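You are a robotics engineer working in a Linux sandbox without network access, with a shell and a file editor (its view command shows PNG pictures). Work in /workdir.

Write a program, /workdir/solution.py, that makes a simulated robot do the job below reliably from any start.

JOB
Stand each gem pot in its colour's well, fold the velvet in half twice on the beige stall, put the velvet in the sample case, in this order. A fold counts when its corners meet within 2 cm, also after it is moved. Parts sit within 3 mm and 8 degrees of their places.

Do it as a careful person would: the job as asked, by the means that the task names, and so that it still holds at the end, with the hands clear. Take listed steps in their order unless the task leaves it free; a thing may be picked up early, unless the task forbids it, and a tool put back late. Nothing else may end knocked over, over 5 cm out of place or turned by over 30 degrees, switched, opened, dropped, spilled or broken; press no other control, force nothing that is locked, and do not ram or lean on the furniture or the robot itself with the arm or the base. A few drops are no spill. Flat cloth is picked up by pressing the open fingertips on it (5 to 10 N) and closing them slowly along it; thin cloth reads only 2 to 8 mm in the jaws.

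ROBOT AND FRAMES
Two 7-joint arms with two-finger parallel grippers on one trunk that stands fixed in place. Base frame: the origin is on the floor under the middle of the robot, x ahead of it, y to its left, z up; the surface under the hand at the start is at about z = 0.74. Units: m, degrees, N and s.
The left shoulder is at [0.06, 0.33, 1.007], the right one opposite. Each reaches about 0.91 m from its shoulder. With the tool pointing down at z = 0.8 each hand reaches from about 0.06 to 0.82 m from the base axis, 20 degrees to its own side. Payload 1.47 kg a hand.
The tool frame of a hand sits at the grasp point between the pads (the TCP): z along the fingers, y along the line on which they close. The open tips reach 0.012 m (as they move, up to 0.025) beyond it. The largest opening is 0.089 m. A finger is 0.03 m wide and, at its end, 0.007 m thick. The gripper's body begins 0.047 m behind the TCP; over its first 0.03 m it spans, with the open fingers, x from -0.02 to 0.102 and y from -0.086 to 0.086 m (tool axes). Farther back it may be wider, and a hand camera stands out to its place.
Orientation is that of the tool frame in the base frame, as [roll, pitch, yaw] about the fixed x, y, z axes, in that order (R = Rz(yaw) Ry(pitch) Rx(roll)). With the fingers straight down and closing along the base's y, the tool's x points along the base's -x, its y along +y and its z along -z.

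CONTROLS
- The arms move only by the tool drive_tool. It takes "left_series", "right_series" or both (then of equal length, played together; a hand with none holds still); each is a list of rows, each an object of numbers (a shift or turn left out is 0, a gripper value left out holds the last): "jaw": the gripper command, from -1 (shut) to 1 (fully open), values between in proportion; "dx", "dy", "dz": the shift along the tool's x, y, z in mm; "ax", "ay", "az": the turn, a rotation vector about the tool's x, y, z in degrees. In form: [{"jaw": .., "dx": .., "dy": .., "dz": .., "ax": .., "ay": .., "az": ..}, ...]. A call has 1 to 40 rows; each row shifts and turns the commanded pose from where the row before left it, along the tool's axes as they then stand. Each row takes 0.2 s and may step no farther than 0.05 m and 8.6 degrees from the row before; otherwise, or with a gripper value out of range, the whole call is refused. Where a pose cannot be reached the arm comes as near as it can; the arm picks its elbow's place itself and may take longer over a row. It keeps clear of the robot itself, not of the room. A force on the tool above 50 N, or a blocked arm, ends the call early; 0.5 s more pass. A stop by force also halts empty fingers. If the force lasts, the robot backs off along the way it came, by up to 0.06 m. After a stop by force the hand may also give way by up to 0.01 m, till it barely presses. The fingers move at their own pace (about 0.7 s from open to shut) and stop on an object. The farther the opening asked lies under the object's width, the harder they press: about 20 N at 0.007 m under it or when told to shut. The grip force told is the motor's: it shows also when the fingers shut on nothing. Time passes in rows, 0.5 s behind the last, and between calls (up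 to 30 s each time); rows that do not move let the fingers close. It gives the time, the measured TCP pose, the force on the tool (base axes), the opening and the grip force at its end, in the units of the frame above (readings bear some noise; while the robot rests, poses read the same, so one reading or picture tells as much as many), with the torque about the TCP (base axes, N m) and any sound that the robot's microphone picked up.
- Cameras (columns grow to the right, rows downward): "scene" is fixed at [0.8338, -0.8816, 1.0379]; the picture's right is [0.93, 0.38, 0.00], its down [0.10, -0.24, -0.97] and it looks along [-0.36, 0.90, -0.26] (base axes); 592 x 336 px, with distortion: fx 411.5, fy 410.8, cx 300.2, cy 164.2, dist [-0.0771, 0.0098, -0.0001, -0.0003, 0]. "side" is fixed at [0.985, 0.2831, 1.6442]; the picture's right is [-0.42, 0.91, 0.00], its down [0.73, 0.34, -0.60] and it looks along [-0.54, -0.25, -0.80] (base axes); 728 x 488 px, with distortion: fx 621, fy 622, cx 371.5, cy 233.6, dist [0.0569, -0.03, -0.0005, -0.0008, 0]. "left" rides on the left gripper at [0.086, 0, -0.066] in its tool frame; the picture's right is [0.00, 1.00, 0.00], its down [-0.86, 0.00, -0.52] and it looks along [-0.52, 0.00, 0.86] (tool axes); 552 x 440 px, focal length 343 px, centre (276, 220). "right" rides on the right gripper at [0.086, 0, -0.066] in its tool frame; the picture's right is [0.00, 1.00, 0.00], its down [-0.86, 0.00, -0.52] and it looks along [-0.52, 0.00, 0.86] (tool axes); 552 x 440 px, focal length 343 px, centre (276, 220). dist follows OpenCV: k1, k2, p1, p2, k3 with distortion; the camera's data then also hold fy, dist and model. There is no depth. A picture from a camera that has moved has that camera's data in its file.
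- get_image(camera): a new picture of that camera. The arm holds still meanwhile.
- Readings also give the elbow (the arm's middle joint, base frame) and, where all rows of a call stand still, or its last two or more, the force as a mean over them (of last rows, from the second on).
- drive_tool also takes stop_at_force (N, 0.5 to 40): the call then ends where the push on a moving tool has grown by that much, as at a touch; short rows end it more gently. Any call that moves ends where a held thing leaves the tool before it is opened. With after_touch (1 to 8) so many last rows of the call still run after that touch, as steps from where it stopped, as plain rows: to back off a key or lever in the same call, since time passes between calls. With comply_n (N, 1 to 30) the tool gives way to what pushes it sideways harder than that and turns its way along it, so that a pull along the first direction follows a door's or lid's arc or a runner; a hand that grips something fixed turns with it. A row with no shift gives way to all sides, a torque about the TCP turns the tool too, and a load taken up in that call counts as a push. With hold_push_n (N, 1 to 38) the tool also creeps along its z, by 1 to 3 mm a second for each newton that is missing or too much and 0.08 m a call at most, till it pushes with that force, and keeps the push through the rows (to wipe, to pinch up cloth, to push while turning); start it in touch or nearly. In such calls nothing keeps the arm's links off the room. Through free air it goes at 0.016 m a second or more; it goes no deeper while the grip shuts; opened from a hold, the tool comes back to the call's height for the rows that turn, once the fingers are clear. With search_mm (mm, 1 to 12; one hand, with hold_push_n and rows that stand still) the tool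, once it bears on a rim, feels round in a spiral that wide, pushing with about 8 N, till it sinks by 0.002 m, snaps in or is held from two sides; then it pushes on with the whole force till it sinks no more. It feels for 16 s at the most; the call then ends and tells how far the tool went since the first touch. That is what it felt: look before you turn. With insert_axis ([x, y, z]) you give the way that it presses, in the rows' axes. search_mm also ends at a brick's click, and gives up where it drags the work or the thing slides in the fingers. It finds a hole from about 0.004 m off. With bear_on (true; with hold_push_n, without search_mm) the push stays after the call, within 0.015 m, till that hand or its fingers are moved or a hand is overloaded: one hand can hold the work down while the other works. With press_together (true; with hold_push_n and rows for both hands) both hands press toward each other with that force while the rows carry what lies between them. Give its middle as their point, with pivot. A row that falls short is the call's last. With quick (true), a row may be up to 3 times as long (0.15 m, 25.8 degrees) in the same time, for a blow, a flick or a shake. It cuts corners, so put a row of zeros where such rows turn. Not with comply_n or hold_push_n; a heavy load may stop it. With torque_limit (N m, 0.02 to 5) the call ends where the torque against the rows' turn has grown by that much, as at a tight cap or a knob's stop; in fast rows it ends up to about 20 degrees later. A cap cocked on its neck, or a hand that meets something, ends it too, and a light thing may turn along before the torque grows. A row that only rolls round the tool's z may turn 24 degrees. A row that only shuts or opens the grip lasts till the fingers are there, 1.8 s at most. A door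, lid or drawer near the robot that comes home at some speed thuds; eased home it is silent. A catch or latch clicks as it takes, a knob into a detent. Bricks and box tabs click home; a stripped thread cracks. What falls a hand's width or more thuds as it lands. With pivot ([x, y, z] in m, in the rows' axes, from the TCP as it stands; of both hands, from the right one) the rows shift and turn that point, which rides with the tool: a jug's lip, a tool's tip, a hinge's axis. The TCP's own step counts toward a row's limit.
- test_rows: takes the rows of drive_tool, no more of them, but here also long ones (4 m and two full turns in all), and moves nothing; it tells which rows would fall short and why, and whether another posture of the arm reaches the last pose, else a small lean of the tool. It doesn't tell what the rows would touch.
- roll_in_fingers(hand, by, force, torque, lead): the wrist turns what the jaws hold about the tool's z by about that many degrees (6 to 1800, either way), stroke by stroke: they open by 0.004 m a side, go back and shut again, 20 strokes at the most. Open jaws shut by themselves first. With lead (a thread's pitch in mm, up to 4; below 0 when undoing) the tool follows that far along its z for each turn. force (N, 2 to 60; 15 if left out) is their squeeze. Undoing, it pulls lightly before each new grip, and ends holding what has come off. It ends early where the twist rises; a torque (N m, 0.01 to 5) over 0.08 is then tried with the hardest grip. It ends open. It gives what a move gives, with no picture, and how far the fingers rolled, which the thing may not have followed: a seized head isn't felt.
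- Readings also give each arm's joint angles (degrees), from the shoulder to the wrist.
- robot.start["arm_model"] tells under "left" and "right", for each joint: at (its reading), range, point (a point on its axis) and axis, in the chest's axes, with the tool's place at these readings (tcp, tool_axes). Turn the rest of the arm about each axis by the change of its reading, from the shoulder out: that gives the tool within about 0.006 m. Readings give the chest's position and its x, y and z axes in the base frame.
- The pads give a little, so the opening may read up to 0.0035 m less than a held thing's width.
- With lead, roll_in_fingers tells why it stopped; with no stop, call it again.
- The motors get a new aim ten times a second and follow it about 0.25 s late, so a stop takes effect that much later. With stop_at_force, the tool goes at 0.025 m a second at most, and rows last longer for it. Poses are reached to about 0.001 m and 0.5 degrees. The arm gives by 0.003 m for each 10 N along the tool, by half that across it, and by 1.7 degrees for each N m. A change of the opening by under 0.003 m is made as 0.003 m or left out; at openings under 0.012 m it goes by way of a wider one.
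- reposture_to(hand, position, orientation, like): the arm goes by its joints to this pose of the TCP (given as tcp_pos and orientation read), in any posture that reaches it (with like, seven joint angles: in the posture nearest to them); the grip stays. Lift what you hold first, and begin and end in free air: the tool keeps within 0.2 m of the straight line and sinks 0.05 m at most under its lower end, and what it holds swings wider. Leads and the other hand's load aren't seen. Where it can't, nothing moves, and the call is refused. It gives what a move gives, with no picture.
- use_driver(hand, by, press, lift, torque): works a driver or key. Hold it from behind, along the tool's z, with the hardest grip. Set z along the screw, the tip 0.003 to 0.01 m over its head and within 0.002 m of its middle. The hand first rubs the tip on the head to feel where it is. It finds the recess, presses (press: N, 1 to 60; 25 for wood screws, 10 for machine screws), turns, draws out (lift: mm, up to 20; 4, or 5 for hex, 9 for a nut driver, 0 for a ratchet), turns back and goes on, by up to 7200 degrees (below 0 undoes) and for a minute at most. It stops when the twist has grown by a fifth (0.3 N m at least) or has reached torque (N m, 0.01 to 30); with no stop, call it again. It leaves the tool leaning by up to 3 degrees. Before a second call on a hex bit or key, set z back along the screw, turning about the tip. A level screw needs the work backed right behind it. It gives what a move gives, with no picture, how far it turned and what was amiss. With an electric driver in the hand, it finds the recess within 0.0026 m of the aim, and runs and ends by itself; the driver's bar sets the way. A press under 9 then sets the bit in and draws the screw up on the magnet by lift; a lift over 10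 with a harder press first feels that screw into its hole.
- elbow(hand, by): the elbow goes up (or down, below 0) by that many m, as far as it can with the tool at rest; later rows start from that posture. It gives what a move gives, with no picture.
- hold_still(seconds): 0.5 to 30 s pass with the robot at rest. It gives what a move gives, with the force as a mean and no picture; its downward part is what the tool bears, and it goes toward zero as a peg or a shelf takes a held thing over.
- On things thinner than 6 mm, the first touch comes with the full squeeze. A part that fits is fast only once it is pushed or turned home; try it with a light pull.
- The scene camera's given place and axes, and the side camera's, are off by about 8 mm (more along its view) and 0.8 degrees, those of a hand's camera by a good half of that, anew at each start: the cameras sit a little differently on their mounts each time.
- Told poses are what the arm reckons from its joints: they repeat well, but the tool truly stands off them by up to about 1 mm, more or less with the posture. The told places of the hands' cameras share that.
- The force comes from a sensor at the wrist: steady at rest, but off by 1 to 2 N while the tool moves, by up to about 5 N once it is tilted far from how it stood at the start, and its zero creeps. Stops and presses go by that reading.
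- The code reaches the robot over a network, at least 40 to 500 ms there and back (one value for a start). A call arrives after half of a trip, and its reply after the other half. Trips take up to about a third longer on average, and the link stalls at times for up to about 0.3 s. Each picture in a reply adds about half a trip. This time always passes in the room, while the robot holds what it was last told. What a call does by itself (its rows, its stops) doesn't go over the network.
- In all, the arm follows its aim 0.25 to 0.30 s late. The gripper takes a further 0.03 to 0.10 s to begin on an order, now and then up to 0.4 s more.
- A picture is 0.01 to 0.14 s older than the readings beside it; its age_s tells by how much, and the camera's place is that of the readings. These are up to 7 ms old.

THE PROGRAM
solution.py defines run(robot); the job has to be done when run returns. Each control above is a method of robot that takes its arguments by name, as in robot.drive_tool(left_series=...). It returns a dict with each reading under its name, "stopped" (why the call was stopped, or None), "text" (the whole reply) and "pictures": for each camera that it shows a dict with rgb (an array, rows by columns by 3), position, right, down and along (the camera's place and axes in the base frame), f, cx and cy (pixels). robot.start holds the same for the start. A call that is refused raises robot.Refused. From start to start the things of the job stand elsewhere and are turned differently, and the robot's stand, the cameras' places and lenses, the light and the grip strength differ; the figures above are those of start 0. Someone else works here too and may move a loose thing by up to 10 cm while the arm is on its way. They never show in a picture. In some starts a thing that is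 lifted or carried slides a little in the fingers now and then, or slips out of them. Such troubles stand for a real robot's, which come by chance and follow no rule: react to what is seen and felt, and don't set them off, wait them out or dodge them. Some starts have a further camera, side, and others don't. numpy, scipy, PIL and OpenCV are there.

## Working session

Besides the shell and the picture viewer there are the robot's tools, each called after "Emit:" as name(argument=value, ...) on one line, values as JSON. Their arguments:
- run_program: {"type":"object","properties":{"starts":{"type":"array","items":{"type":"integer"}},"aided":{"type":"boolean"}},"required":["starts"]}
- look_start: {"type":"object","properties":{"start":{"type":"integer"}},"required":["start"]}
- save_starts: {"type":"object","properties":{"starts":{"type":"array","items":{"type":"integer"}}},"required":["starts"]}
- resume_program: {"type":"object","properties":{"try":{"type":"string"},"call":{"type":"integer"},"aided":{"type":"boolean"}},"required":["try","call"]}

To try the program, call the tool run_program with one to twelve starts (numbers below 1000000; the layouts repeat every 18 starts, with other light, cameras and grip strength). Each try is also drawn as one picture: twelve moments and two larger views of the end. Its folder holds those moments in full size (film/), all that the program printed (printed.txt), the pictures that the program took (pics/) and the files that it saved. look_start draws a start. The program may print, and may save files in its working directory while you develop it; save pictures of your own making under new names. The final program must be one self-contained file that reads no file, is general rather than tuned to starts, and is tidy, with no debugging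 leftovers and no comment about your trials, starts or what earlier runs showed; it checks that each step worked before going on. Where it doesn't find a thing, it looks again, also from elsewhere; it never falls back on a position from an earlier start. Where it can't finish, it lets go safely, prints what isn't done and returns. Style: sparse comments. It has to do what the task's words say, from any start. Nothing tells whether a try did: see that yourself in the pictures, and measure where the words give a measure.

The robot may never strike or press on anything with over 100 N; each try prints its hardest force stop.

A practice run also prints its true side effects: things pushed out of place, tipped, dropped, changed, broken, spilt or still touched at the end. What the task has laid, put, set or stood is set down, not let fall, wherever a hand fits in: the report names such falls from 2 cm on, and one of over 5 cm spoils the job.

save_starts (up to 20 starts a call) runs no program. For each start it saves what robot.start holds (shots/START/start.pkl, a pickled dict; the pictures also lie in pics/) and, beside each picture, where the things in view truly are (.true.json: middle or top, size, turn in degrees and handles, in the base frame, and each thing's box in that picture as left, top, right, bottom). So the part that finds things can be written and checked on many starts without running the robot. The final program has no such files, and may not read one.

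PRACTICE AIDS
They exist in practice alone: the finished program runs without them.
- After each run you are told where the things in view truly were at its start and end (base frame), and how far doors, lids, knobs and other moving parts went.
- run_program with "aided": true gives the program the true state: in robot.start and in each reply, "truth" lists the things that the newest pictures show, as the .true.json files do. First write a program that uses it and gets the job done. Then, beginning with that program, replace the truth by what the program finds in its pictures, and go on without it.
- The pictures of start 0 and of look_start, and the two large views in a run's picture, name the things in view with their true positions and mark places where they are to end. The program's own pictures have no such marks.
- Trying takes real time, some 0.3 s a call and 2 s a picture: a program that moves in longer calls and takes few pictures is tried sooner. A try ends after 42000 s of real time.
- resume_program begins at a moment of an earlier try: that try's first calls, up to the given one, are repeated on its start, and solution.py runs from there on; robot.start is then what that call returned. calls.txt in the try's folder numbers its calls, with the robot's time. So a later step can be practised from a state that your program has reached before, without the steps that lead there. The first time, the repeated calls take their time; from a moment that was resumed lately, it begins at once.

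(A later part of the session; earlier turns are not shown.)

```bash
cd /workdir && cat src/c_view.py src/d_find.py
```

```text
# ---------------------------------------------------------------- cameras

class Grid:
    """A level raster whose rows run along x and columns along y."""

    def __init__(self, middle, half, cell):
        self.cell = cell
        self.origin = np.asarray(middle[:2], float) - half
        self.shape = tuple(np.round(2 * np.broadcast_to(half, 2) / cell).astype(int) + 1)

    def place(self, index):
        return self.origin + np.asarray(index) * self.cell

    def index(self, p):
        return (np.asarray(p)[..., :2] - self.origin) / self.cell

    def points(self, z):
        xy = self.place(np.moveaxis(np.indices(self.shape), 0, -1))
        return np.dstack([xy, np.full(self.shape, z)])


class View:
    """A picture with its camera; mount is the camera's shift and turn in its own axes."""

    def __init__(self, picture, hand=None, width=OPEN, mount=np.zeros(6)):
        self.rgb = np.asarray(picture['rgb'], np.float32)
        self.hand, self.width, self.shades = hand, width, None
        self.f = np.array([picture['f'], picture.get('fy', picture['f'])])
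        self.centre = np.array([picture['cx'], picture['cy']]) - 0.5
        self.dist = picture.get('dist', np.zeros(5))
        axes = np.array([picture[k] for k in ('right', 'down', 'along')]).T
        self.told = np.array(picture['position'], float), Rot.from_matrix(axes)
        self.correct(mount)
        self.clear = self.past_fingers()

    def correct(self, mount):
        p, R = self.told
        self.eye = p + R.apply(mount[:3])
        self.axes = (R * Rot.from_rotvec(mount[3:])).as_matrix()

    def project(self, points):
        q = (np.asarray(points) - self.eye) @ self.axes
        xy = np.clip(q[..., :2] / np.maximum(q[..., 2:], 1e-3), -1.2, 1.2)
        r2 = np.minimum((xy ** 2).sum(-1, keepdims=True), 1.2)
        return xy * (1 + self.dist[0] * r2 + self.dist[1] * r2 ** 2) * self.f + self.centre

    def hit(self, pixels, z):
        xy = (np.asarray(pixels, float) - self.centre) / self.f
        ray = np.concatenate([xy, np.ones_like(xy[..., :1])], -1) @ self.axes.T
        return self.eye + ray * (z - self.eye[2]) / ray[..., 2:]

    def past_fingers(self):
        """The pixels that the hand's own fingers don't hide."""
        mask = np.ones(self.rgb.shape[:2], np.uint8)
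        if self.hand is None:
            return mask
        p, R = self.told
        w, end = self.width / 2, tip_length(self.width)
        for side in (1, -1):
            for out, z in ((0.008, (end, end - 0.03)), (0.016, (end - 0.018, end - 0.05)),
                           (0.03, (end - 0.036, end - 0.07)), (0.06, (end - 0.05, end - 0.07))):
                box = np.array(list(itertools.product((-0.017, 0.017), (side * w, side * (w + out)), z)))
                pixels = self.project(p + (R * CAM_AXES.inv()).apply(box - CAM_AT))
                cv2.fillConvexPoly(mask, cv2.convexHull(pixels.astype(np.int32)), 0)
        return cv2.erode(mask, np.ones((13, 13), np.uint8))

    def sample(self, points, image=None):
        """The picture's values at a 2-D array of points, and which of them it shows."""
        uv = self.project(points).astype(np.float32)
        values = cv2.remap(self.rgb if image is None else image, uv, None, cv2.INTER_LINEAR,
                           borderMode=cv2.BORDER_REPLICATE)
        return values, cv2.remap(self.clear, uv, None, cv2.INTER_NEAREST) > 0


def blur(image, sigma):
    return cv2.GaussianBlur(np.asarray(image, np.float32), (0, 0), sigma)


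def tint(rgb):
    """Red and blue against green, as logarithms: the same in light and shade."""
    log = np.log(np.asarray(rgb, np.float32) + 8)
    return log[..., [0, 2]] - log[..., [1]]


def felt_tint(rgb, seen):
    t = tint(blur(rgb, 1.5))[seen]
    beige = t[(t[:, 0] > -0.06) & (t[:, 0] < 0.3) & (t[:, 1] < -0.03) & (t[:, 1] > -0.6)]
    return np.median(beige, 0) if len(beige) > 200 else np.array([0.12, -0.28])


def peak(score):
    i = np.array(np.unravel_index(np.argmax(score), score.shape))
    fine = i.astype(float)
    for k, step in enumerate(np.eye(2, dtype=int)):
        if 0 < i[k] < score.shape[k] - 1:
            a, b, c = score[tuple(i - step)], score[tuple(i)], score[tuple(i + step)]
            fine[k] += 0.5 * (a - c) / min(a - 2 * b + c, -1e-9)
    return fine, float(score[tuple(i)])


def felt_matches(views, grid, avoid, reach, half=14):
    """Pairs of pixels that show the same spot of the stall's mottled felt."""
    points = grid.points(TABLE)
    maps = []
    for view in views:
        rgb, seen = view.sample(points)
        seen &= np.linalg.norm(points - view.eye, axis=-1) < 1.7 * (view.eye[2] - TABLE)
        seen &= np.linalg.norm(tint(blur(rgb, 1.5)) - felt_tint(rgb, seen), axis=-1) < 0.15
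        seen &= ~avoid(points)
        grey = np.log(rgb.mean(-1) + 8)
        mottle = np.clip(blur(grey, 1) - blur(grey, 5), -0.08, 0.08) * seen
        maps.append((mottle, ndimage.minimum_filter(seen, 2 * half + 5)))
    rim = half + reach
    matches = []
    for a, b in itertools.combinations(range(len(views)), 2):
        both = maps[a][1] & maps[b][1]
        found = []
        for i, j in np.argwhere(both[rim:-rim:half, rim:-rim:half]) * half + rim:
            score = cv2.matchTemplate(maps[b][0][i - rim:i + rim + 1, j - rim:j + rim + 1],
                                      maps[a][0][i - half:i + half + 1, j - half:j + half + 1], cv2.TM_CCOEFF_NORMED)
            where, best = peak(score)
            if best > 0.65 and np.abs(where - reach).max() < reach:
                found.append([views[a].project(points[i, j]),
                              views[b].project(points[i, j] + at((where - reach) * grid.cell))])
        if len(found) >= 3:
            matches.append((views[a], views[b], np.array(found)))
    return matches


def fit_mounts(views, middle, avoid):
    """How each hand's camera really sits: all its views must agree on the felt."""
    scale = np.tile([0.003] * 3 + [0.006] * 3, 2)
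    x = np.zeros(12)

    def apply(x):
        mounts = dict(zip(HANDS, (x * scale).reshape(2, 6)))
        for view in views:
            view.correct(mounts[view.hand])
        return mounts

    def misfit(x):
        apply(x)
        parts = [(a.hit(uv[:, 0], TABLE) - b.hit(uv[:, 1], TABLE))[:, :2].ravel() / 0.001 for a, b, uv in matches]
        return np.concatenate([0.3 * x] + [np.arcsinh(r) / (1 + np.abs(r) / 30) * np.sqrt(20 / (len(r) + 20)) for r in parts])

    for reach in (20, 4):
        matches = felt_matches(views, Grid(middle, (0.39, 0.66), 0.0015), avoid, reach)
        x = least_squares(misfit, x).x
        mounts = apply(x)
    support = {h: sum(a.hand == b.hand == h for a, b, _ in matches) for h in HANDS}
    return mounts, support


# ---------------------------------------------------------------- finding things

COLOURS = ('red', 'yellow', 'green', 'blue', 'black')
POT_RADIUS, POT_HEIGHT, LID_HEIGHT = 0.0147, 0.033, 0.0095
WELL_RADIUS, WELL_PITCH = 0.0158, 0.047
CASE_FLOOR, BLOCK_TOP, WALL_TOP = TABLE + 0.006, TABLE + 0.018, TABLE + 0.03


def ramp(x, zero, one):
    return np.clip((x - zero) / (one - zero), 0, 1)


def shades(view):
    """For each material, how much each pixel looks like it, with the felt as white balance."""
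    if view.shades is None:
        rgb, seen = blur(view.rgb, 0.7), view.clear > 0
        if view.hand is None:
            stall, seen = view.sample(Grid((0.55, 0), (0.15, 0.45), 0.005).points(TABLE))
        else:
            stall = rgb
        felt = felt_tint(stall, seen)
        bare = seen & (np.linalg.norm(tint(stall) - felt, axis=-1) < 0.1)
        level = np.median(stall.mean(-1)[bare]) if bare.sum() > 200 else 140
        r, b = np.moveaxis(tint(rgb) - felt, -1, 0)
        light = np.log((rgb.mean(-1) + 8) / (level + 8))
        s = {'red': ramp(r, 0.3, 0.55) * ramp(b, 0.45, 0.3) * ramp(b, -0.3, -0.15),
             'yellow': ramp(-b - 1.5 * r, 0.08, 0.26) * ramp(r, -0.1, 0),
             'green': ramp(r, -0.15, -0.35) * ramp(b, 0.2, 0.05),
             'blue': ramp(b, 0.3, 0.5) * ramp(r, 0.06, -0.03),
             'black': ramp(light, -0.25, -0.7) * ramp(np.abs(r + 0.03), 0.2, 0.12) * ramp(np.abs(b - 0.18), 0.28, 0.19),
             'white': ramp(light, -0.05, 0.15) * ramp(b, 0.06, 0.14) * ramp(np.abs(r + 0.06), 0.16, 0.1),
             'velvet': ramp(b, 0.2, 0.45) * ramp(r, -0.05, 0.03),
             'felt': ramp(np.hypot(r, b), 0.16, 0.08) * ramp(light, -0.8, -0.5)}
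        s['wood'] = ramp(r - 0.5 * b, 0.1, 0.2) * ramp(b, 0.02, -0.05) * (1 - s['yellow']) * (1 - s['red'])
        view.shades = {name: m.astype(np.float32) for name, m in s.items()}
    return view.shades


class Case:
    """The sample case; its own x runs from the middle well into the bay."""

    def __init__(self, middle, yaw):
        self.middle, self.yaw = at(middle), yaw

    def point(self, x, y, z=0.):
        return self.middle + spin(self.yaw).apply([x, y, z])

    def own(self, points):
        return (np.asarray(points) - self.middle) @ spin(self.yaw).as_matrix()

    def well(self, k):
        return self.point(0, (k - 2) * WELL_PITCH)

    def tag(self, k, x=0., y=0.):
        return self.point(x - 0.029, y + (k - 2) * WELL_PITCH, BLOCK_TOP)

    def bay(self):
        return self.point(0.143, 0)

    def clearance(self, points):
        out = np.abs(self.own(points)[..., :2] - (0.111, 0)) - (0.153, 0.121)
        return np.linalg.norm(np.maximum(out, 0), axis=-1) + np.minimum(out.max(-1), 0)

    def off_bay(self, points):
        """How far the points are from the bay's middle, along or across the case."""
        return np.abs(self.own(points)[..., :2] - (0.143, 0)).max(-1)

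    def height(self, points):
        parts = self.clearance(points) > 0, self.off_bay(points) < 0.113, self.own(points)[..., 0] < 0.03
        return np.select(parts, (TABLE, CASE_FLOOR, BLOCK_TOP), WALL_TOP)


def find_case(views):
    """A rough place: where a wooden block and three thin walls best explain the views."""
    grid = Grid((0.55, -0.1), (0.62, 0.72), 0.005)
    wood = []
    for z in (BLOCK_TOP, WALL_TOP - 0.006):
        samples = [view.sample(grid.points(z), shades(view)['wood']) for view in views]
        total = sum(m * seen for m, seen in samples) / np.maximum(sum(seen * 1. for _, seen in samples), 1)
        wood.append(blur(total, 1))
    felt = np.max([np.prod(view.sample(grid.points(CASE_FLOOR), shades(view)['felt']), 0) for view in views], 0)
    best = 0, None
    for yaw in range(-40, 41, 4):
        x, y, _ = np.moveaxis(Case((0, 0), yaw).own(Grid((0, 0), 0.31, grid.cell).points(0)), -1, 0)
        y, square = np.abs(y), np.maximum(np.abs(x - 0.143), np.abs(y))
        block = (x > -0.02) & (x < 0.028) & (y < 0.12)
        beside = (np.abs(x) < 0.04) & (np.abs(y - 0.16) < 0.02) | (np.abs(x - 0.06) < 0.015) & (y < 0.08)
        walls = (x > 0.04) & (np.abs(square - 0.118) < 0.006)
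        around = (x > 0.04) & (np.abs(np.abs(square - 0.118) - 0.04) < 0.01)
        inside = square < 0.07
        kernels = block / block.sum() - beside / beside.sum(), walls / walls.sum() - around / around.sum(), inside / inside.sum()
        parts = [cv2.filter2D(m.astype(np.float32), -1, k, borderType=cv2.BORDER_CONSTANT) for m, k in zip(wood + [felt], kernels)]
        where, score = peak(np.prod(np.maximum(parts, 0), 0))
        if score > best[0]:
            best = score, Case(grid.place(where), yaw)
    return best


def edge_contrast(view, inner, outer, shifts):
    """How unlike the colours on the two sides of an outline are, for each shift and outline point."""
    a, seen_a = view.sample(inner + shifts[:, None])
    b, seen_b = view.sample(outer + shifts[:, None])
    return np.linalg.norm(a - b, axis=-1), seen_a & seen_b


def fit_case(view, case, filled=(), reach=0.02):
    """The case's exact place, from the edges of its tags and empty wells; None if it isn't there."""
    edge, normal = [], []
    for k in range(5):
        y = (k - 2) * WELL_PITCH
        if k not in filled:
            normal += [toward(a) for a in range(0, 360, 15)]
            edge += [(0, y, BLOCK_TOP) + WELL_RADIUS * toward(a) for a in range(0, 360, 15)]
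        for s, t in itertools.product((1, -1), (-0.7, -0.25, 0.25, 0.7)):
            normal += [(s, 0, 0), (0, s, 0)]
            edge += [(-0.029 + 0.007 * s, y + 0.017 * t, BLOCK_TOP), (-0.029 + 0.007 * t, y + 0.017 * s, BLOCK_TOP)]
    edge, normal = np.array(edge), np.array(normal)
    for half, cell, turns in ((reach, 0.001, np.arange(-5, 5.1, 1)), (0.0015, 0.00025, np.arange(-0.8, 0.81, 0.2))):
        grid, best = Grid(case.middle, half, cell), None
        for yaw in case.yaw + turns:
            inner, outer = (spin(yaw).apply(edge + s * 0.0012 * normal) for s in (-1, 1))
            contrast, seen = edge_contrast(view, inner, outer, grid.points(0).reshape(-1, 3))
            total = (np.sqrt(contrast) * seen).sum(1) / (seen.sum(1) + 10)
            where, score = peak(total.reshape(grid.shape))
            if best is None or score > best[0]:
                k = np.argmax(total)
                best = score, Case(grid.place(where), yaw), contrast[k][seen[k]]
        _, case, contrast = best
    return case if len(contrast) >= 32 and np.mean(contrast > 15) > 0.8 else None


def read_tags(views, case):
    """Which well each colour belongs in."""
    spots = np.array([[case.tag(k, y=y) for y in (-0.01, 0, 0.01)] for k in range(5)])
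    votes = [sum(np.prod(view.sample(spots, shades(view)[c]), 0).mean(1) for view in views) for c in COLOURS]
    return dict(zip(COLOURS, linear_sum_assignment(np.array(votes), maximize=True)[1]))


def spot_lid(views, colour, grid, z, allowed):
    """The place that looks most like a lid of this colour: a patch of its size and no more."""
    points = grid.points(z)
    radius = np.linalg.norm(Grid((0, 0), 0.034, grid.cell).points(0), axis=-1)
    disc, ring = (radius < 0.015).astype(np.float32), (np.abs(radius - 0.029) < 0.004).astype(np.float32)
    total, count = np.zeros(grid.shape), np.zeros(grid.shape)
    for view in views:
        like, seen = view.sample(points, shades(view)[colour])
        ground = view.sample(points, sum(shades(view)[m] for m in ('felt', 'velvet', 'wood')))[0]
        whole = cv2.erode(seen.astype(np.uint8), disc.astype(np.uint8)) > 0
        score = cv2.filter2D(like, -1, disc / disc.sum() - 2 * ring / ring.sum())
        total += whole * np.maximum(score, 0) * ramp(cv2.filter2D(ground, -1, ring / ring.sum()), 0.1, 0.35)
        count += whole
    where, score = peak(total / (count + 0.3) * allowed(points))
    return at(grid.place(where), z), score


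def fit_lid(view, colour, top, reach=0.007):
    """The middle of an upright lid's top, by its outline, and the share of that outline found."""
    normal = np.array([toward(a) for a in range(0, 360, 8)])
    far = normal @ (top - view.eye) > 0
    rim = POT_RADIUS * normal - np.outer(~far, LID_HEIGHT * UP)
    grid = Grid(top, reach, 0.00035)
    shifts = grid.points(top[2]).reshape(-1, 3)
    pixel = normal * np.linalg.norm(top - view.eye) / view.f[0]
    contrast, seen = edge_contrast(view, rim - 1.6 * pixel, rim + 1.6 * pixel, shifts)
    inner, outer = (view.sample(rim + d * pixel + shifts[:, None], shades(view)[colour])[0] for d in (-1.8, 4))
    step = np.maximum(inner - outer, 0) * seen
    total = (np.tanh(contrast / 60) * (step + 0.2 * seen) * np.where(far, 1, 0.5)).sum(1)
    k = np.argmax(total)
    return at(grid.place(peak(total.reshape(grid.shape))[0]), top[2]), float(np.mean((step[k] > 0.15) & (contrast[k] > 15)))


class Pot:
    """A pot's pose: the middle of its top, and its axis from foot to lid."""

    def __init__(self, top, axis=UP):
        self.top, self.axis = top, axis
        self.middle = top - POT_HEIGHT / 2 * axis
        self.tilt = float(np.degrees(np.arccos(np.clip(axis[2], -1, 1))))


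def spot_pot(views, colour, grid, allowed):
    """The point, at whatever height, where the views agree best on a lid, or else on an upturned foot."""
    radius = np.linalg.norm(Grid((0, 0), 0.036, grid.cell).points(0), axis=-1)
    disc, ring = radius < 0.011, np.abs(radius - 0.031) < 0.004
    best = 0, None
    for z, (shade, weight) in itertools.product(TABLE + np.arange(0.016, 0.07, 0.006), ((colour, 1), ('white', 0.28))):
        points = grid.points(z)
        likes = [weight * np.prod(view.sample(points, shades(view)[shade]), 0) for view in views]
        scores = np.sort([cv2.filter2D(like, -1, disc / disc.sum() - 1.5 * ring / ring.sum()) for like in likes], 0)
        where, score = peak(scores[:-1].mean(0) * allowed(points))
        if score > best[0]:
            best = score, at(grid.place(where), z)
    return best


def pot_edges(lids, axes, sight):
    """The edges that pots in these poses show: points, outward normals, lengths, and which bound the lid."""
    lids, axes = lids[:, None], axes[:, None]
    side = np.cross(axes, sight + 1e-6)
    slant = np.linalg.norm(side, axis=-1, keepdims=True)
    side, facing = side / slant, (axes @ sight)[..., None]
    front, rising = np.cross(side, axes), np.cross(sight, side)
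    angles = np.radians(np.arange(7.5, 180, 15))[:, None]
    c, s, top = np.cos(angles), np.sin(angles), LID_HEIGHT / 2
    parts = [(lids + z * axes + POT_RADIUS * (c * side + near * s * front),
              3.9 * (out * s * rising - out * near * facing * c * side), np.full(12, lid))
             for z, near, out, lid in ((top, -np.sign(facing), 1, True), (-top, 1, -1, True), (top - POT_HEIGHT, np.sign(facing), -1, False))]
    z = top - POT_HEIGHT * np.arange(0.5, 6)[:, None] / 6
    parts += [(lids + z * axes + out * POT_RADIUS * side, 5.6 * out * slant * side + 0 * z, z[:, 0] > -top) for out in (1, -1)]
    points, normals, of_lid = (np.hstack(part) for part in zip(*parts))
    lengths = np.linalg.norm(normals, axis=-1)
    return points, normals / lengths[..., None], lengths, of_lid


def pot_match(views, images, case, lids, axes, reach):
    """How well pots in these poses agree with the views, and the share of each lid's outline that is there."""
    total, found, length = 0, 0, 1
    for view, image in zip(views, images):
        points, normals, lengths, of_lid = pot_edges(lids, axes, unit(view.eye - lids[0]))
        (inner, a), (outer, b) = (view.sample(points + s * reach * normals, image) for s in (-1, 1))
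        step, lengths = inner - outer, lengths * (a & b & (points[..., 2] > case.height(points) - 0.004))
        contrast = np.tanh(np.linalg.norm(step[..., :3], axis=-1) / 50)
        total = total + (lengths * (contrast - 0.4 + np.where(of_lid, step[..., 3] - 0.3, -inner[..., 3]))).sum(1)
        found, length = found + (lengths * step[..., 3])[:, of_lid].sum(1), length + lengths[:, of_lid].sum(1)
    return total, found / length


def fit_pot(views, colour, case, near):
    """The pose of a pot that may stand or lie anyhow, and the share of its lid's outline that was found."""
    steps = np.array(list(itertools.product((0, -1, 1), repeat=5)))
    fits, images = [], [np.dstack([view.rgb, shades(view)[colour]]) for view in views]
    for axis in [UP, -UP] + [unit(toward(a) + z * UP) for z in (0.4, -0.4) for a in range(0, 360, 45)]:
        lid = near - (0.013 - 0.011 * axis[2]) * UP
        for size in (0.004, 0.004, 0.003, 0.002, 0.002, 0.001, 0.001, 0.0005):
            across = np.linalg.svd(axis[None])[2][1:]
            lids, axes = lid + size * steps[:, :3], axis + 50 * size * steps[:, 3:] @ across
            axes /= np.linalg.norm(axes, axis=1, keepdims=True)
            score, share = pot_match(views, images, case, lids, axes, max(size, 0.0012))
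            k = np.argmax(score)
            lid, axis = lids[k], axes[k]
        fits.append((score[k], Pot(lid + LID_HEIGHT / 2 * axis, axis), share[k]))
    return max(fits, key=lambda fit: fit[0])[1:]


def find_pot(views, colour, case, grid, allowed):
    tried = []
    for _ in range(4):
        score, p = spot_pot(views, colour, grid, lambda q: allowed(q) & np.all([np.linalg.norm(q - t, axis=-1) > 0.03 for t in tried], 0))
        if score < 0.12:
            break
        pot, share = fit_pot(views, colour, case, p)
        print('   cand', mm(p), round(score, 2), 'tilt', round(pot.tilt), 'share', round(share, 2))  #D
        if share > (0.15 if pot.tilt > 170 else 0.38) and allowed(pot.middle + 0.002 * UP):
            return pot
        tried.append(p)
    return None


class Outline:
    """The velvet as seen from above; its corners go round anticlockwise."""

    def __init__(self, mask, seen, grid):
        contour = max(cv2.findContours(mask.astype(np.uint8), cv2.RETR_EXTERNAL, cv2.CHAIN_APPROX_NONE)[0], key=cv2.contourArea)
        index = contour[:, 0, ::-1]
        self.edge = np.c_[grid.place(index), np.zeros(len(index))]
        self.area = cv2.contourArea(contour) * grid.cell ** 2
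        self.whole = np.mean(ndimage.minimum_filter(seen, 7, mode='constant')[tuple(index.T)]) > 0.97
        box = cv2.boxPoints(cv2.minAreaRect(index.astype(np.float32)))
        yaw = wrap(heading(box[1] - box[0]), 90)
        self.corners = np.array([self.edge[np.argmax(self.edge @ toward(yaw + a))] for a in (135, 225, 315, 45)])
        self.middle = self.corners.mean(0)
        sides = np.roll(self.corners, -1, 0) - self.corners
        self.sides = np.linalg.norm(sides, axis=1)
        self.yaw = heading(sum(spin(90 - 90 * k).apply(side) for k, side in enumerate(sides)))

    def side(self, way):
        """The two corners of the side that faces this way."""
        k = int(round((way - self.yaw) / 90 + 2)) % 4
        return self.corners[k], self.corners[(k + 1) % 4]

    def border(self, p, way):
        """Where a line through p, going this way, leaves the velvet."""
        along, across = ((self.edge - at(p)) @ toward(a) for a in (way, way + 90))
        near = np.abs(across) <= max(0.008, np.abs(across).min())
        outer = near & (along > along[near].max() - 0.015)
        return at(p) + np.median(along[outer]) * toward(way)

    def shown(self, view):
        """Whether the view still shows the velvet on this outline."""
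        inward = self.middle - self.edge
        inward *= 0.014 / np.linalg.norm(inward, axis=1, keepdims=True)
        like, seen = view.sample(self.edge + TABLE * UP + [inward, -inward], shades(view)['velvet'])
        steps = (like[0] - like[1])[seen.all(0)]
        return len(steps) > 20 and np.mean(steps > 0.3) > 0.7


def find_velvet(views, grid, z=TABLE + 0.0015):
    points = grid.points(z)
    total, weight = np.zeros(grid.shape), np.zeros(grid.shape)
    for view in views:
        like, seen = view.sample(points, shades(view)['velvet'])
        trust = seen * (0.3 / np.linalg.norm(points - view.eye, axis=-1)) ** 8
        total += trust * like
        weight += trust
    mask = ndimage.binary_opening(total > 0.5 * weight)
    if not mask.any():
        return None
    outline = Outline(mask, weight > 0, grid)
    return outline if outline.area > 0.006 else None


class Rim:
    """An edge of the stall: a point on it and the way that leads out over it."""

    def __init__(self, point, way):
        self.point, self.way, self.out = at(point), way, toward(way)

    def beyond(self, p):
        return (np.asarray(p) - self.point) @ self.out

    def crossing(self, p, way):
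        return at(p) - self.beyond(at(p)) / (toward(way) @ self.out) * toward(way)


def find_rim(view, way):
    """The stall's edge that faces about this way: where the felt's wooden border ends."""
    s = shades(view)
    points = Grid(view.eye, 0.4, 0.002).points(TABLE)
    step = np.ones(points.shape[:2], bool)
    for offset, image in ((-0.04, s['felt'] + s['velvet']), (-0.004, s['wood']), (0.004, 1 - s['wood'] - s['felt'] - s['velvet'])):
        like, seen = view.sample(points + offset * toward(way), image)
        step &= seen & (like > 0.5)
    points, on = points[step], []
    for angle in range(way - 12, way + 13):
        along = points @ toward(angle)
        counts, bins = np.histogram(along, np.arange(-1.2, 1.2, 0.004))
        on = max(on, points[np.abs(along - bins[np.argmax(counts)] - 0.002) < 0.008], key=len)
    if len(on) < 150:
        return None
    along = np.linalg.svd(on - on.mean(0), full_matrices=False)[2][0]
    return Rim(on.mean(0), way + wrap(heading(along) - 90 - way, 180))
```

```bash
cd /workdir; for s in 0 3 5 7 10 11 16 17; do echo "=== $s"; cat runs/050_start$s/notes.txt | cut -c1-330; done
```

```text
=== 0
rims [-102, 920, 0] 180.6 90.8
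red -90 0 lid [1.5, -1.9] 1.0 moved 4
   carried ([-2, 1, 24], 0) 0.0299   case ([1.6, -1.5], np.float64(-1.8)) was [1.4, 1.1]
   pot-well [0.3, 0.0] [-0.2, -0.0] depth [0.4, 0.3, 0.0]
green -90 0 lid [1.0, -1.5] 1.0 moved 2
   carried ([-1, 1, 23], 0) 0.0299   case ([0.8, -1.7], np.float64(-0.6)) was [-1.4, -1.4]
   pot-well [0.3, 0.0] [0.4, 0.2] depth [0.4, 0.6, -0.7]
black -90 0 lid [1.5, -1.2] 1.0 moved 3
   carried ([-1, 1, 23], 0) 0.0299   case ([0.4, -1.8], np.float64(-0.6)) was [-0.2, -1.7]
   pot-well [-0.7, 0.0] [-0.2, 0.1] depth [0.2, 0.2, 0.0]
blue -90 0 lid [1.2, -1.0] 1.0 moved 1
   carried ([-2, 1, 22], 0) 0.0296   case ([1.0, -0.9], np.float64(-0.4)) was [0.9, -1.8]
   pot-well [0.3, 1.0] [-0.4, 0.2] depth [0.2, 0.5, -1.1]
yellow -90 0 lid [0.7, -1.2] 1.0 moved 2
   carried ([-1, 1, 24], 0) 0.0296   case ([1.5, -0.9], np.float64(-1.2)) was [1.7, -0.9]
   pot-well [1.3, 1.0] [0.8, 0.4] depth [0.4, 0.6, 10.0] load [-2.3 -0.4  4.6] rim [15.9, -0.8]
   pot-well [-0.7, 0.0] [-0.3, -0.7] depth [0.2, -0.4, -0.6]
   red 0.6 0.7   yellow 0.8 0.98   green 1.1 0.9   blue 1.6 0.71   black 1.2 0.68
  open [317, 319, 324, 318] [0, -1, 0] -0.6
  widths [2.0, 2.0] | free o[-2,-2] l[-7,-6] top 16
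  fold 1 [320, 157, 326, 156] 320 1.01
  slant 55  over [-3, -1] -0.3 way -89 took 2.4 19.4 true [[76, 25], [77, -299], [75, -305], [75, 18]] mov [71, 23] rest [78, -303] taken -88.9 across -88.9
 | free s[1,-2,5,-4] t[4,-2,-3,1] SP 10 top 30
  fold 2 [152, 165, 155, 169] 320 1.04
 tow 70 25  slant 55   STOP 366.1 stopped in row 4 (left hand): the held thing left the tool; the commanded pose is now the measured one
  over [2, -2] 1.4 way -89 took 12.2 19.5 | near s[-1,2,-5,4] t[4,-2,-2,0] SP 9
 tow 70 25 | free s[-3,4,-2,0] t[9,-7,-2,2] SP 18 top 31
  fold 2 [165, 165, 149, 171] 320 1.06
  in bay [106, 99] [-100, -102]
=== 3
rims [-100, 922, 0] 179.7 90.3
yellow -90 0 lid [-0.7, -0.1] 0.93 moved 1
   carried ([0, -1, 23], 0) 0.03   case ([0.4, 0.9], np.float64(-0.4)) was [-0.1, 1.3]
   pot-well [1.3, 0.0] [-0.4, -0.4] depth [-0.3, -0.1, 10.8] load [-2.2 -0.3  4.3] rim [9.1, -4.2]
   pot-well [0.3, 1.0] [-0.3, 0.1] depth [0.2, -0.1, 10.4] load [-0.1  0.   0.3] rim [28.1, -40.0]
   pot-well [0.3, 2.0] [0.0, 0.2] depth [0.4, -0.3, 10.7] load [ 0.   0.1 -0.1] rim [20.0, -88.1]
   pot-well [-0.7, 3.0] [-0.3, 0.3] depth [0.1, -0.2, 11.4] load [-0.4 -2.2  3.9] rim [-8.7, 30.5]
   pot-well [0.3, 1.0] [0.7, -0.2] depth [0.6, -0.6, -0.1]
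blue -90 0 lid [-0.5, 0.9] 0.98 moved 2
   carried ([0, 0, 24], 0) 0.03   case ([0.0, 1.9], np.float64(0.2)) was [-0.3, 0.9]
   pot-well [0.3, 2.0] [-0.6, 0.6] depth [-0.2, 0.3, 0.1]
black -105 0 lid [-0.4, -0.1] 1.0 moved 1
   carried ([1, -1, 24], 0) 0.03   case ([-0.1, 0.8], np.float64(-0.2)) was [0.2, 0.9]
   pot-well [-0.7, 0.0] [-0.6, 0.0] depth [0.1, -0.4, 0.4]
red -30 12 lid [-0.1, 1.2] 0.98 moved 1
   carried ([-2, -1, 26], 0) 0.0295   case ([0.4, 0.8], np.float64(-0.2)) was [0.5, 0.8]
   pot-well [1.3, 1.0] [0.1, 0.1] depth [-0.1, -1.0, 0.2]
green -90 0 lid [-0.9, 0.4] 1.0 moved 1
   carried ([0, -1, 24], 0) 0.03   case ([0.1, 1.7], np.float64(-0.0)) was [0.1, 1.8]
   pot-well [1.3, 1.0] [-0.1, -0.2] depth [0.2, -0.2, 11.0] load [-2.1 -0.2  4.5] rim [5.5, -0.4]
   pot-well [-0.7, 0.0] [-0.3, -0.5] depth [0.1, -0.3, 0.5]
   red 1.8 0.7   yellow 0.7 0.96   green 1.0 0.67   blue 1.7 0.69   black 1.1 0.69
  open [320, 317, 317, 318] [-1, -1, 0] 0.0
  widths [1.9, 1.9] | free o[-1,-1] l[-7,-7] top 16
  fold 1 [319, 157, 327, 155] 318 1.01
  slant 50   STOP 346.2 stopped in row 4 (left hand): the held thing left the tool; the commanded pose is now the measured one
  over [1, -1] 0.4 way -90 took 2.4 28.2 true [[71, 22], [73, -300], [72, -306], [71, 16]] mov [68, 23] rest [70, -304] taken -90.1 across -89.6
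 | free s[0,-1,5,-4] t[1,0,-1,0] SP 9 top 27
  fold 2 [153, 156, 158, 171] 318 1.03
 tow 65 14  slant 55  over [1, -3] -0.8 way -90 took 12.5 24.3 | near s[-2,3,-3,2] t[2,0,0,-2] SP 7
 tow 65 14 | free s[-5,6,-1,0] t[5,-4,0,-1] SP 15 top 33
  fold 2 [160, 164, 149, 163] 318 1.01
  in bay [88, 96] [-105, -93]
=== 5
rims [-102, 923, 0] 180.0 90.1
black -90 0 lid [1.1, -0.8] 1.0 moved 1
   carried ([-1, 0, 24], 0) 0.03   case ([0.5, -1.7], np.float64(-0.2)) was [2.0, 0.1]
   pot-well [0.3, -1.0] [-0.2, -0.1] depth [0.0, -0.2, 10.5] load [-0.5  0.6  0.1] rim [200.4, -208.5]
   pot-well [-0.7, 0.0] [0.1, -0.3] depth [0.5, 0.1, 0.2]
red -90 0 lid [0.9, -0.6] 1.0 moved 1
   carried ([-1, 1, 23], 0) 0.03   case ([1.3, -1.0], np.float64(-0.6)) was [1.1, -1.7]
   pot-well [2.3, 0.0] [1.0, 0.9] depth [0.6, 0.4, 11.5] load [-2.1  0.   2.8] rim [58.9, -3.6]
   pot-well [0.3, -1.0] [0.1, -0.2] depth [0.4, 0.6, 0.1]
yellow -90 0 lid [1.2, -1.0] 1.0 moved 1
   carried ([-1, 1, 24], 0) 0.03   case ([1.3, -1.1], np.float64(-0.6)) was [0.8, -1.0]
   pot-well [1.3, 0.0] [0.2, 0.1] depth [-0.1, 0.2, 0.1]
green -90 0 lid [1.1, -1.2] 1.0 moved 2
   carried ([-1, 0, 23], 0) 0.0295   case ([0.9, -1.1], np.float64(-0.2)) was [0.8, -1.1]
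   pot-well [0.3, 0.0] [-0.8, 0.0] depth [-0.3, -0.3, 0.1]
blue -90 0 lid [1.4, -0.1] 1.0 moved 0
   carried ([-1, 1, 24], 0) 0.03   case ([0.4, -0.7], np.float64(-0.0)) was [0.7, -1.1]
   pot-well [-0.7, 0.0] [-0.2, 0.1] depth [1.0, -0.6, -0.1]
   red 0.7 0.75   yellow 1.1 0.9   green 0.8 0.95   blue 0.9 0.83   black 1.5 0.7
  open [320, 319, 322, 321] [1, 1, 0] 0.2
  widths [1.9, 1.9] | free o[1,-1] l[-7,-6] top 16
  fold 1 [321, 159, 328, 155] 320 1.01
  slant 55  over [1, -1] 0.5 way -90 took 2.4 28.3 true [[71, 25], [74, -298], [73, -304], [72, 19]] mov [71, 24] rest [73, -304] taken -90.4 across -89.6
 | free s[1,-3,3,-1] t[0,1,0,0] SP 6 top 29
  fold 2 [153, 157, 160, 173] 320 1.04
 tow 50 0  slant 55   STOP 318.9 stopped in row 4 (left hand): the held thing left the tool; the commanded pose is now the measured one
  over [1, -2] 1.0 way -90 took 11.5 27.7 | near s[-3,4,-3,1] t[-1,0,2,-2] SP 9
 tow 50 0 | free s[-6,7,0,0] t[3,-3,1,-1] SP 14 top 33
  fold 2 [162, 166, 149, 162] 320 1.01
  in bay [75, 82] [-94, -85]
=== 7
rims [-100, 923, 0] 179.5 90.0
green -90 0 lid [0.4, -1.2] 0.98 moved 1
   carried ([-1, 0, 24], 0) 0.0295   case ([0.2, -0.4], np.float64(-0.6)) was [0.2, -0.2]
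   pot-well [0.3, 1.0] [-0.2, 0.2] depth [0.2, 0.3, -0.1]
black -90 0 lid [-0.3, -1.1] 1.0 moved 1
   carried ([0, 0, 24], 0) 0.0295   case ([0.1, -0.2], np.float64(-0.0)) was [-0.8, -0.4]
   pot-well [1.3, -1.0] [0.6, -1.2] depth [0.4, 0.9, 0.0]
yellow -90 0 lid [-0.5, -0.5] 1.0 moved 1
   carried ([-1, 0, 24], 0) 0.03   case ([0.1, -0.3], np.float64(-0.6)) was [0.1, -0.2]
   pot-well [0.3, 0.0] [-0.0, -0.2] depth [0.5, 0.2, 0.1]
blue -90 0 lid [-0.5, -1.3] 1.0 moved 1
   carried ([-1, 0, 24], 0) 0.03   case ([0.3, 0.1], np.float64(-0.2)) was [-0.9, -0.3]
   pot-well [-0.7, 1.0] [-0.9, 0.3] depth [0.1, -0.1, 0.1]
red -90 0 lid [0.1, -0.4] 1.0 moved 0
   carried ([-1, 0, 24], 0) 0.0295   case ([0.3, -0.1], np.float64(-0.6)) was [0.8, 0.1]
   pot-well [1.3, 1.0] [0.3, 0.0] depth [0.4, 0.3, -0.1]
   red 0.9 0.73   yellow 0.5 0.97   green 0.9 0.87   blue 1.3 0.69   black 1.0 0.56
  open [320, 320, 321, 321] [0, 1, 0] -0.1
  widths [1.9, 1.9] | free o[1,0] l[-5,-5] top 16
  fold 1 [320, 157, 326, 156] 320 1.0
  slant 55  over [-1, -1] 0.6 way -90 took 2.4 28.2 true [[71, 26], [74, -297], [73, -303], [71, 20]] mov [73, 23] rest [71, -303] taken -90.6 across -90.3
 | free s[2,-3,2,0] t[-1,2,1,-3] SP 8 top 31
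  fold 2 [153, 156, 160, 174] 320 1.03
 tow 40 0  slant 55  over [0, -3] 1.0 way -90 took 12.0 23.9 | near s[-5,6,-1,1] t[-3,3,2,-3] SP 13
 tow 40 0 | free s[-6,6,0,-1] t[2,-1,1,-2] SP 13 top 34
  fold 2 [162, 166, 148, 161] 320 1.01
  in bay [85, 87] [-85, -79]
=== 10
rims [-100, 926, 0] 179.6 89.8
green -90 0 lid [0.3, -0.5] 1.0 moved 1
   carried ([0, 0, 23], 0) 0.03   case ([0.3, -0.3], np.float64(-0.6)) was [-0.3, 0.4]
   pot-well [0.3, 0.0] [0.3, -0.3] depth [0.8, 0.1, 10.6] load [-0.5 -0.1  0. ] rim [100.4, 68.1]
   pot-well [-0.7, 1.0] [-0.3, 1.2] depth [0.1, -0.5, 0.0]
yellow -90 0 lid [0.3, -0.2] 1.0 moved 1
   carried ([-1, -1, 23], 0) 0.03   case ([-0.5, 0.3], np.float64(-0.0)) was [0.8, -0.3]
   pot-well [0.3, -1.0] [-0.1, -1.1] depth [-0.2, -0.2, 10.1] load [-0.2  0.   0. ] rim [76.2, 20.0]
   pot-well [-0.7, -0.0] [0.8, 0.3] depth [1.1, -0.1, -0.2]
red 0 12 lid [-0.2, 0.6] 1.0 moved 0
   carried ([-2, 0, 26], 0) 0.0296   case ([-0.8, 0.1], np.float64(0.2)) was [-0.5, 0.3]
   pot-well [0.3, -0.0] [0.0, 0.2] depth [-0.2, 0.1, 0.3]
black -90 0 lid [-0.7, -0.5] 1.0 moved 1
   carried ([0, 0, 24], 0) 0.03   case ([-0.3, 0.8], np.float64(-0.0)) was [-0.2, 0.1]
   pot-well [0.3, 2.0] [0.2, 1.1] depth [-0.1, -0.0, 11.1] load [ 0.2 -0.3  0.1] rim [-56.2, 24.3]
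   pot-well [0.3, 0.0] [-1.0, -0.4] depth [-0.2, -0.3, 10.5] load [-2.5 -0.6  5.5] rim [14.7, 6.2]
   pot-well [0.3, -1.0] [0.6, -0.4] depth [0.6, -0.2, 0.0]
blue -90 0 lid [0.0, -0.6] 1.0 moved 1
   carried ([0, 0, 24], 0) 0.03   case ([-0.3, 0.4], np.float64(0.6)) was [-0.3, 0.8]
   pot-well [0.3, 1.0] [-0.2, 0.5] depth [-0.2, 0.3, 10.8] load [ 0.  -0.7 -0.1] rim [-0.0, 216.6]
   pot-well [0.3, 1.0] [0.1, 1.1] depth [-0.1, -0.3, -0.1]
   red 1.0 0.73   yellow 0.6 0.85   green 0.9 0.85   blue 0.9 0.7   black 0.7 0.74
  open [321, 320, 321, 320] [-1, -1, 0] 0.2
  widths [2.3, 2.1] | free o[0,-1] l[-8,-6] top 16
  fold 1 [322, 157, 328, 156] 318 1.01
  slant 45  over [1, -1] 1.0 way -90 took 2.7 21.2 true [[71, 24], [70, -298], [70, -305], [71, 18]] mov [74, 23] rest [68, -306] taken -91.2 across -91.0
 | free s[3,-5,1,0] t[-1,2,3,-3] SP 10 top 32
  fold 2 [156, 155, 162, 169] 318 1.02
 tow 30 0  slant 45   STOP 382.9 stopped in row 4 (left hand): the held thing left the tool; the commanded pose is now the measured one
  over [-2, -1] -1.3 way -90 took 11.5 20.8 | near s[-3,5,-2,1] t[-3,3,3,-4] SP 11
 tow 30 0 | free s[-6,7,-1,-1] t[-2,3,4,-4] SP 15 top 34
  fold 2 [164, 164, 156, 153] 318 1.04
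  in bay [76, 98] [-91, -72]
=== 11
rims [-96, 923, 0] 179.6 90.1
red -90 0 lid [-0.0, -0.9] 1.0 moved 1
   carried ([-1, -1, 23], 0) 0.0296   case ([-0.4, -0.8], np.float64(-0.6)) was [-0.2, -0.0]
   pot-well [-0.7, 0.0] [-0.1, -0.1] depth [0.5, -0.2, -0.1]
green -90 0 lid [-0.6, -0.9] 1.0 moved 1
   carried ([-1, 0, 24], 0) 0.03   case ([-0.4, -0.6], np.float64(-0.2)) was [-1.4, -0.7]
   pot-well [-0.7, 0.0] [-0.2, -0.1] depth [0.3, 0.2, 0.1]
black -90 0 lid [-0.9, -1.7] 1.0 moved 3
   carried ([-1, 0, 23], 0) 0.03   case ([-0.5, -0.6], np.float64(-0.2)) was [-0.8, -0.6]
   pot-well [0.3, 1.0] [-0.1, 0.0] depth [0.3, -0.2, 0.0]
yellow -90 0 lid [81.4, 9.4] 0.0 moved 8
   cand [536, -121, 762] 0.87 tilt 2 share 0.96
  fit yellow [536, -120, 756] tilt 2 to 41 share 0 | err [-1, 0, -1] [-1, 0, -1] true tilt 0 yaw 86.0
   cand [538, -121, 756] 0.71 tilt 0 share 0.84
  fit yellow [537, -120, 756] tilt 0 to 163 share 0 | err [0, 0, -1] [0, 0, -1] true tilt 0 yaw 86.0
yellow -90 0 lid [-0.7, -0.6] 1.0 moved 1
   astray right [437, -289, 827] [100, 104, 1] 0.4
   STOP 180.0 stopped in row 6 (right hand): the held thing left the tool; the commanded pose is now the measured one
   carried ([-50, 1, 71], 0) 0.0198   cand [541, -134, 762] 0.82 tilt 4 share 0.87
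  fit yellow [536, -134, 756] tilt 4 to 3 share 0 | err [0, 0, -1] [1, 0, -1] true tilt 0 yaw 83.0
yellow -90 0 lid [-0.0, -0.7] 1.0 moved 1
   carried ([-1, -1, 23], 0) 0.0296   case ([-0.3, -0.9], np.float64(-0.6)) was [-0.0, -0.6]
   pot-well [0.3, -1.0] [0.3, -0.8] depth [1.1, -0.3, -0.0]
blue -90 0 lid [-0.8, -0.4] 1.0 moved 1
   carried ([-1, 0, 24], 0) 0.0296   case ([-0.6, -0.4], np.float64(-0.2)) was [-1.3, -0.9]
   pot-well [0.3, -0.0] [0.4, -0.0] depth [0.2, -0.0, 0.0]
   red 0.9 0.76   yellow 0.8 0.99   green 0.8 0.9   blue 0.2 0.8   black 1.0 0.69
  open [322, 319, 323, 320] [-1, 0, 0] 0.1
  widths [1.9, 1.9] | free o[-2,-2] l[-6,-4] top 16
  fold 1 [319, 156, 326, 155] 320 1.0
  slant 55  over [-1, 4] -2.5 way -90 took 2.3 27.7 true [[69, 21], [85, -290], [83, -295], [68, 16]] mov [68, 33] rest [83, -292] taken -87.3 across -87.2
 | free s[-6,5,8,-8] t[0,2,-1,-1] SP 16 top 30
  fold 2 [163, 156, 161, 169] 320 1.05
 tow 65 14  slant 55   STOP 401.1 stopped in row 4 (left hand): the held thing left the tool; the commanded pose is now the measured one
  over [1, -11] -1.1 way -90  over [0, 0] 0.7 way -90 took 4.2 28.3 | near s[9,-7,-11,9] t[0,2,0,-2] SP 20
 tow 65 14 | free s[7,-7,-9,9] t[1,0,1,-2] SP 17 top 28
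  fold 2 [162, 168, 164, 160] 320 1.07
  in bay [99, 103] [-98, -97]
=== 16
rims [-100, 924, 0] 179.9 90.2
red 0 12 lid [1.5, -1.0] 1.0 moved 1
   carried ([-3, 1, 27], 0) 0.0299   case ([0.1, -0.9], np.float64(-0.4)) was [1.3, -0.5]
   pot-well [2.3, 0.0] [0.9, -0.5] depth [0.3, 0.2, 10.7] load [-2.8 -0.3  3.6] rim [-10.3, -0.6]
   pot-well [2.3, 1.0] [0.2, 0.1] depth [0.3, 0.3, 12.0] load [-1.1 -0.6  4.6] rim [9.6, 2.5]
   pot-well [0.3, 0.0] [-0.4, 0.1] depth [-0.2, -0.2, 0.0]
blue -90 0 lid [0.1, -0.9] 1.0 moved 1
   carried ([-2, 0, 25], 0) 0.0297   case ([-0.3, -0.9], np.float64(-0.0)) was [-0.9, -0.8]
   pot-well [-0.7, 0.0] [-0.2, 0.0] depth [0.3, 0.0, 0.9]
black -90 0 lid [0.6, -1.0] 1.0 moved 1
   carried ([-1, 0, 23], 0) 0.0299   case ([-0.6, -0.8], np.float64(-0.2)) was [-0.3, -0.9]
   pot-well [-0.7, 0.0] [-0.2, -0.1] depth [0.4, -0.1, -0.1]
yellow -45 12 lid [1.0, -1.2] 1.0 moved 3
   carried ([-3, 0, 26], 0) 0.0299   case ([-0.1, -0.8], np.float64(-0.0)) was [-0.1, -0.8]
   pot-well [0.3, 0.0] [0.5, 0.0] depth [0.7, -0.6, 0.0]
green -90 0 lid [0.1, -0.9] 1.0 moved 1
   carried ([-1, 1, 24], 0) 0.0299   case ([-0.1, -0.8], np.float64(-0.2)) was [-0.1, -0.8]
   pot-well [-0.7, 1.0] [-1.0, 0.1] depth [-0.6, -0.8, -0.1]
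   red 1.5 0.79   yellow 0.5 0.87   green 0.9 0.9   blue 0.7 0.81   black 1.2 0.68
  open [322, 320, 322, 317] [-1, -1, 0] 0.7
  widths [2.4, 2.0] | free o[-1,-1] l[-7,-6] top 16
  fold 1 [320, 157, 327, 151] 317 1.0
  slant 50  over [0, -1] 0.3 way -90 took 2.4 27.7 true [[70, 25], [74, -297], [73, -303], [70, 19]] mov [69, 25] rest [74, -302] taken -90.1 across -89.0
 | free s[0,-2,4,-3] t[3,-1,-1,-1] SP 7 top 32
  fold 2 [153, 162, 156, 170] 317 1.03
 tow 70 25  slant 55  over [-2, -1] 1.0 way -90 took 12.1 27.6 | near s[1,2,-5,3] t[2,0,0,-1] SP 7
 tow 70 25 | free s[-4,5,-1,1] t[5,-5,1,0] SP 14 top 34
  fold 2 [162, 167, 150, 165] 317 1.03
  in bay [99, 100] [-98, -94]
=== 17
rims [-100, 923, 0] 179.9 90.1
red -90 0 lid [-0.1, -0.4] 0.98 moved 1
   carried ([0, 0, 23], 0) 0.0296   case ([0.5, -0.3], np.float64(0.2)) was [-0.7, -0.0]
   pot-well [-0.7, 1.0] [-0.1, -0.0] depth [-0.0, 0.2, -0.1]
green -90 0 lid [0.2, -0.0] 1.0 moved 2
   carried ([0, -1, 23], 0) 0.0296   case ([0.7, -0.2], np.float64(-0.2)) was [0.8, -0.3]
   pot-well [1.3, 0.0] [-0.1, 0.1] depth [0.2, 0.3, 10.6] load [0.3 0.  0. ] rim [-164.3, -20.0]
   pot-well [1.3, 0.0] [-0.2, -0.6] depth [-0.2, -0.2, 11.0] load [-1.2 -0.3  3. ] rim [9.5, 4.0]
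   pot-well [1.3, 0.0] [0.2, 0.0] depth [-0.0, 0.5, 0.3]
yellow -90 0 lid [0.2, -0.2] 0.73 moved 1
   carried ([0, 0, 23], 0) 0.0296   case ([0.8, -0.0], np.float64(-0.2)) was [0.8, -0.2]
   pot-well [0.3, 1.0] [-0.7, 0.4] depth [-0.0, 0.6, -0.2]
blue -90 0 lid [0.0, -0.5] 1.0 moved 2
   carried ([1, 0, 24], 0) 0.0296   case ([0.6, 0.1], np.float64(-0.0)) was [0.5, -0.0]
   pot-well [0.3, 0.0] [0.1, 0.2] depth [0.4, 0.6, 0.2]
black -90 0 lid [0.1, -0.1] 1.0 moved 1
   carried ([0, 0, 25], 0) 0.0296   case ([0.4, 0.1], np.float64(0.2)) was [0.6, 0.1]
   pot-well [-0.7, 0.0] [-0.8, -0.5] depth [0.1, -0.1, 1.3]
   red 0.9 0.76   yellow 0.7 0.82   green 0.7 0.9   blue 1.6 0.7   black 0.7 0.62
  open [322, 320, 321, 318] [0, 0, 0] -0.1
  widths [2.1, 2.1] | free o[-4,0] l[-6,-6] top 16
  fold 1 [322, 158, 328, 157] 319 1.01
  slant 50  over [-2, -2] 0.1 way -90 took 2.9 22.6 true [[73, 22], [73, -301], [73, -306], [71, 17]] mov [72, 21] rest [73, -306] taken -89.9 across -89.9
 | free s[2,-3,2,0] t[1,1,1,-3] SP 7 top 29
  fold 2 [154, 159, 160, 172] 319 1.02
 tow 40 0  slant 50  over [-1, -2] 0.6 way -90 took 12.0 19.7 | near s[-3,4,-1,0] t[0,2,3,-4] SP 9
 tow 40 0 | free s[-5,7,1,-2] t[3,-2,2,-2] SP 14 top 33
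  fold 2 [162, 165, 149, 161] 319 1.01
  in bay [83, 90] [-90, -78]
```

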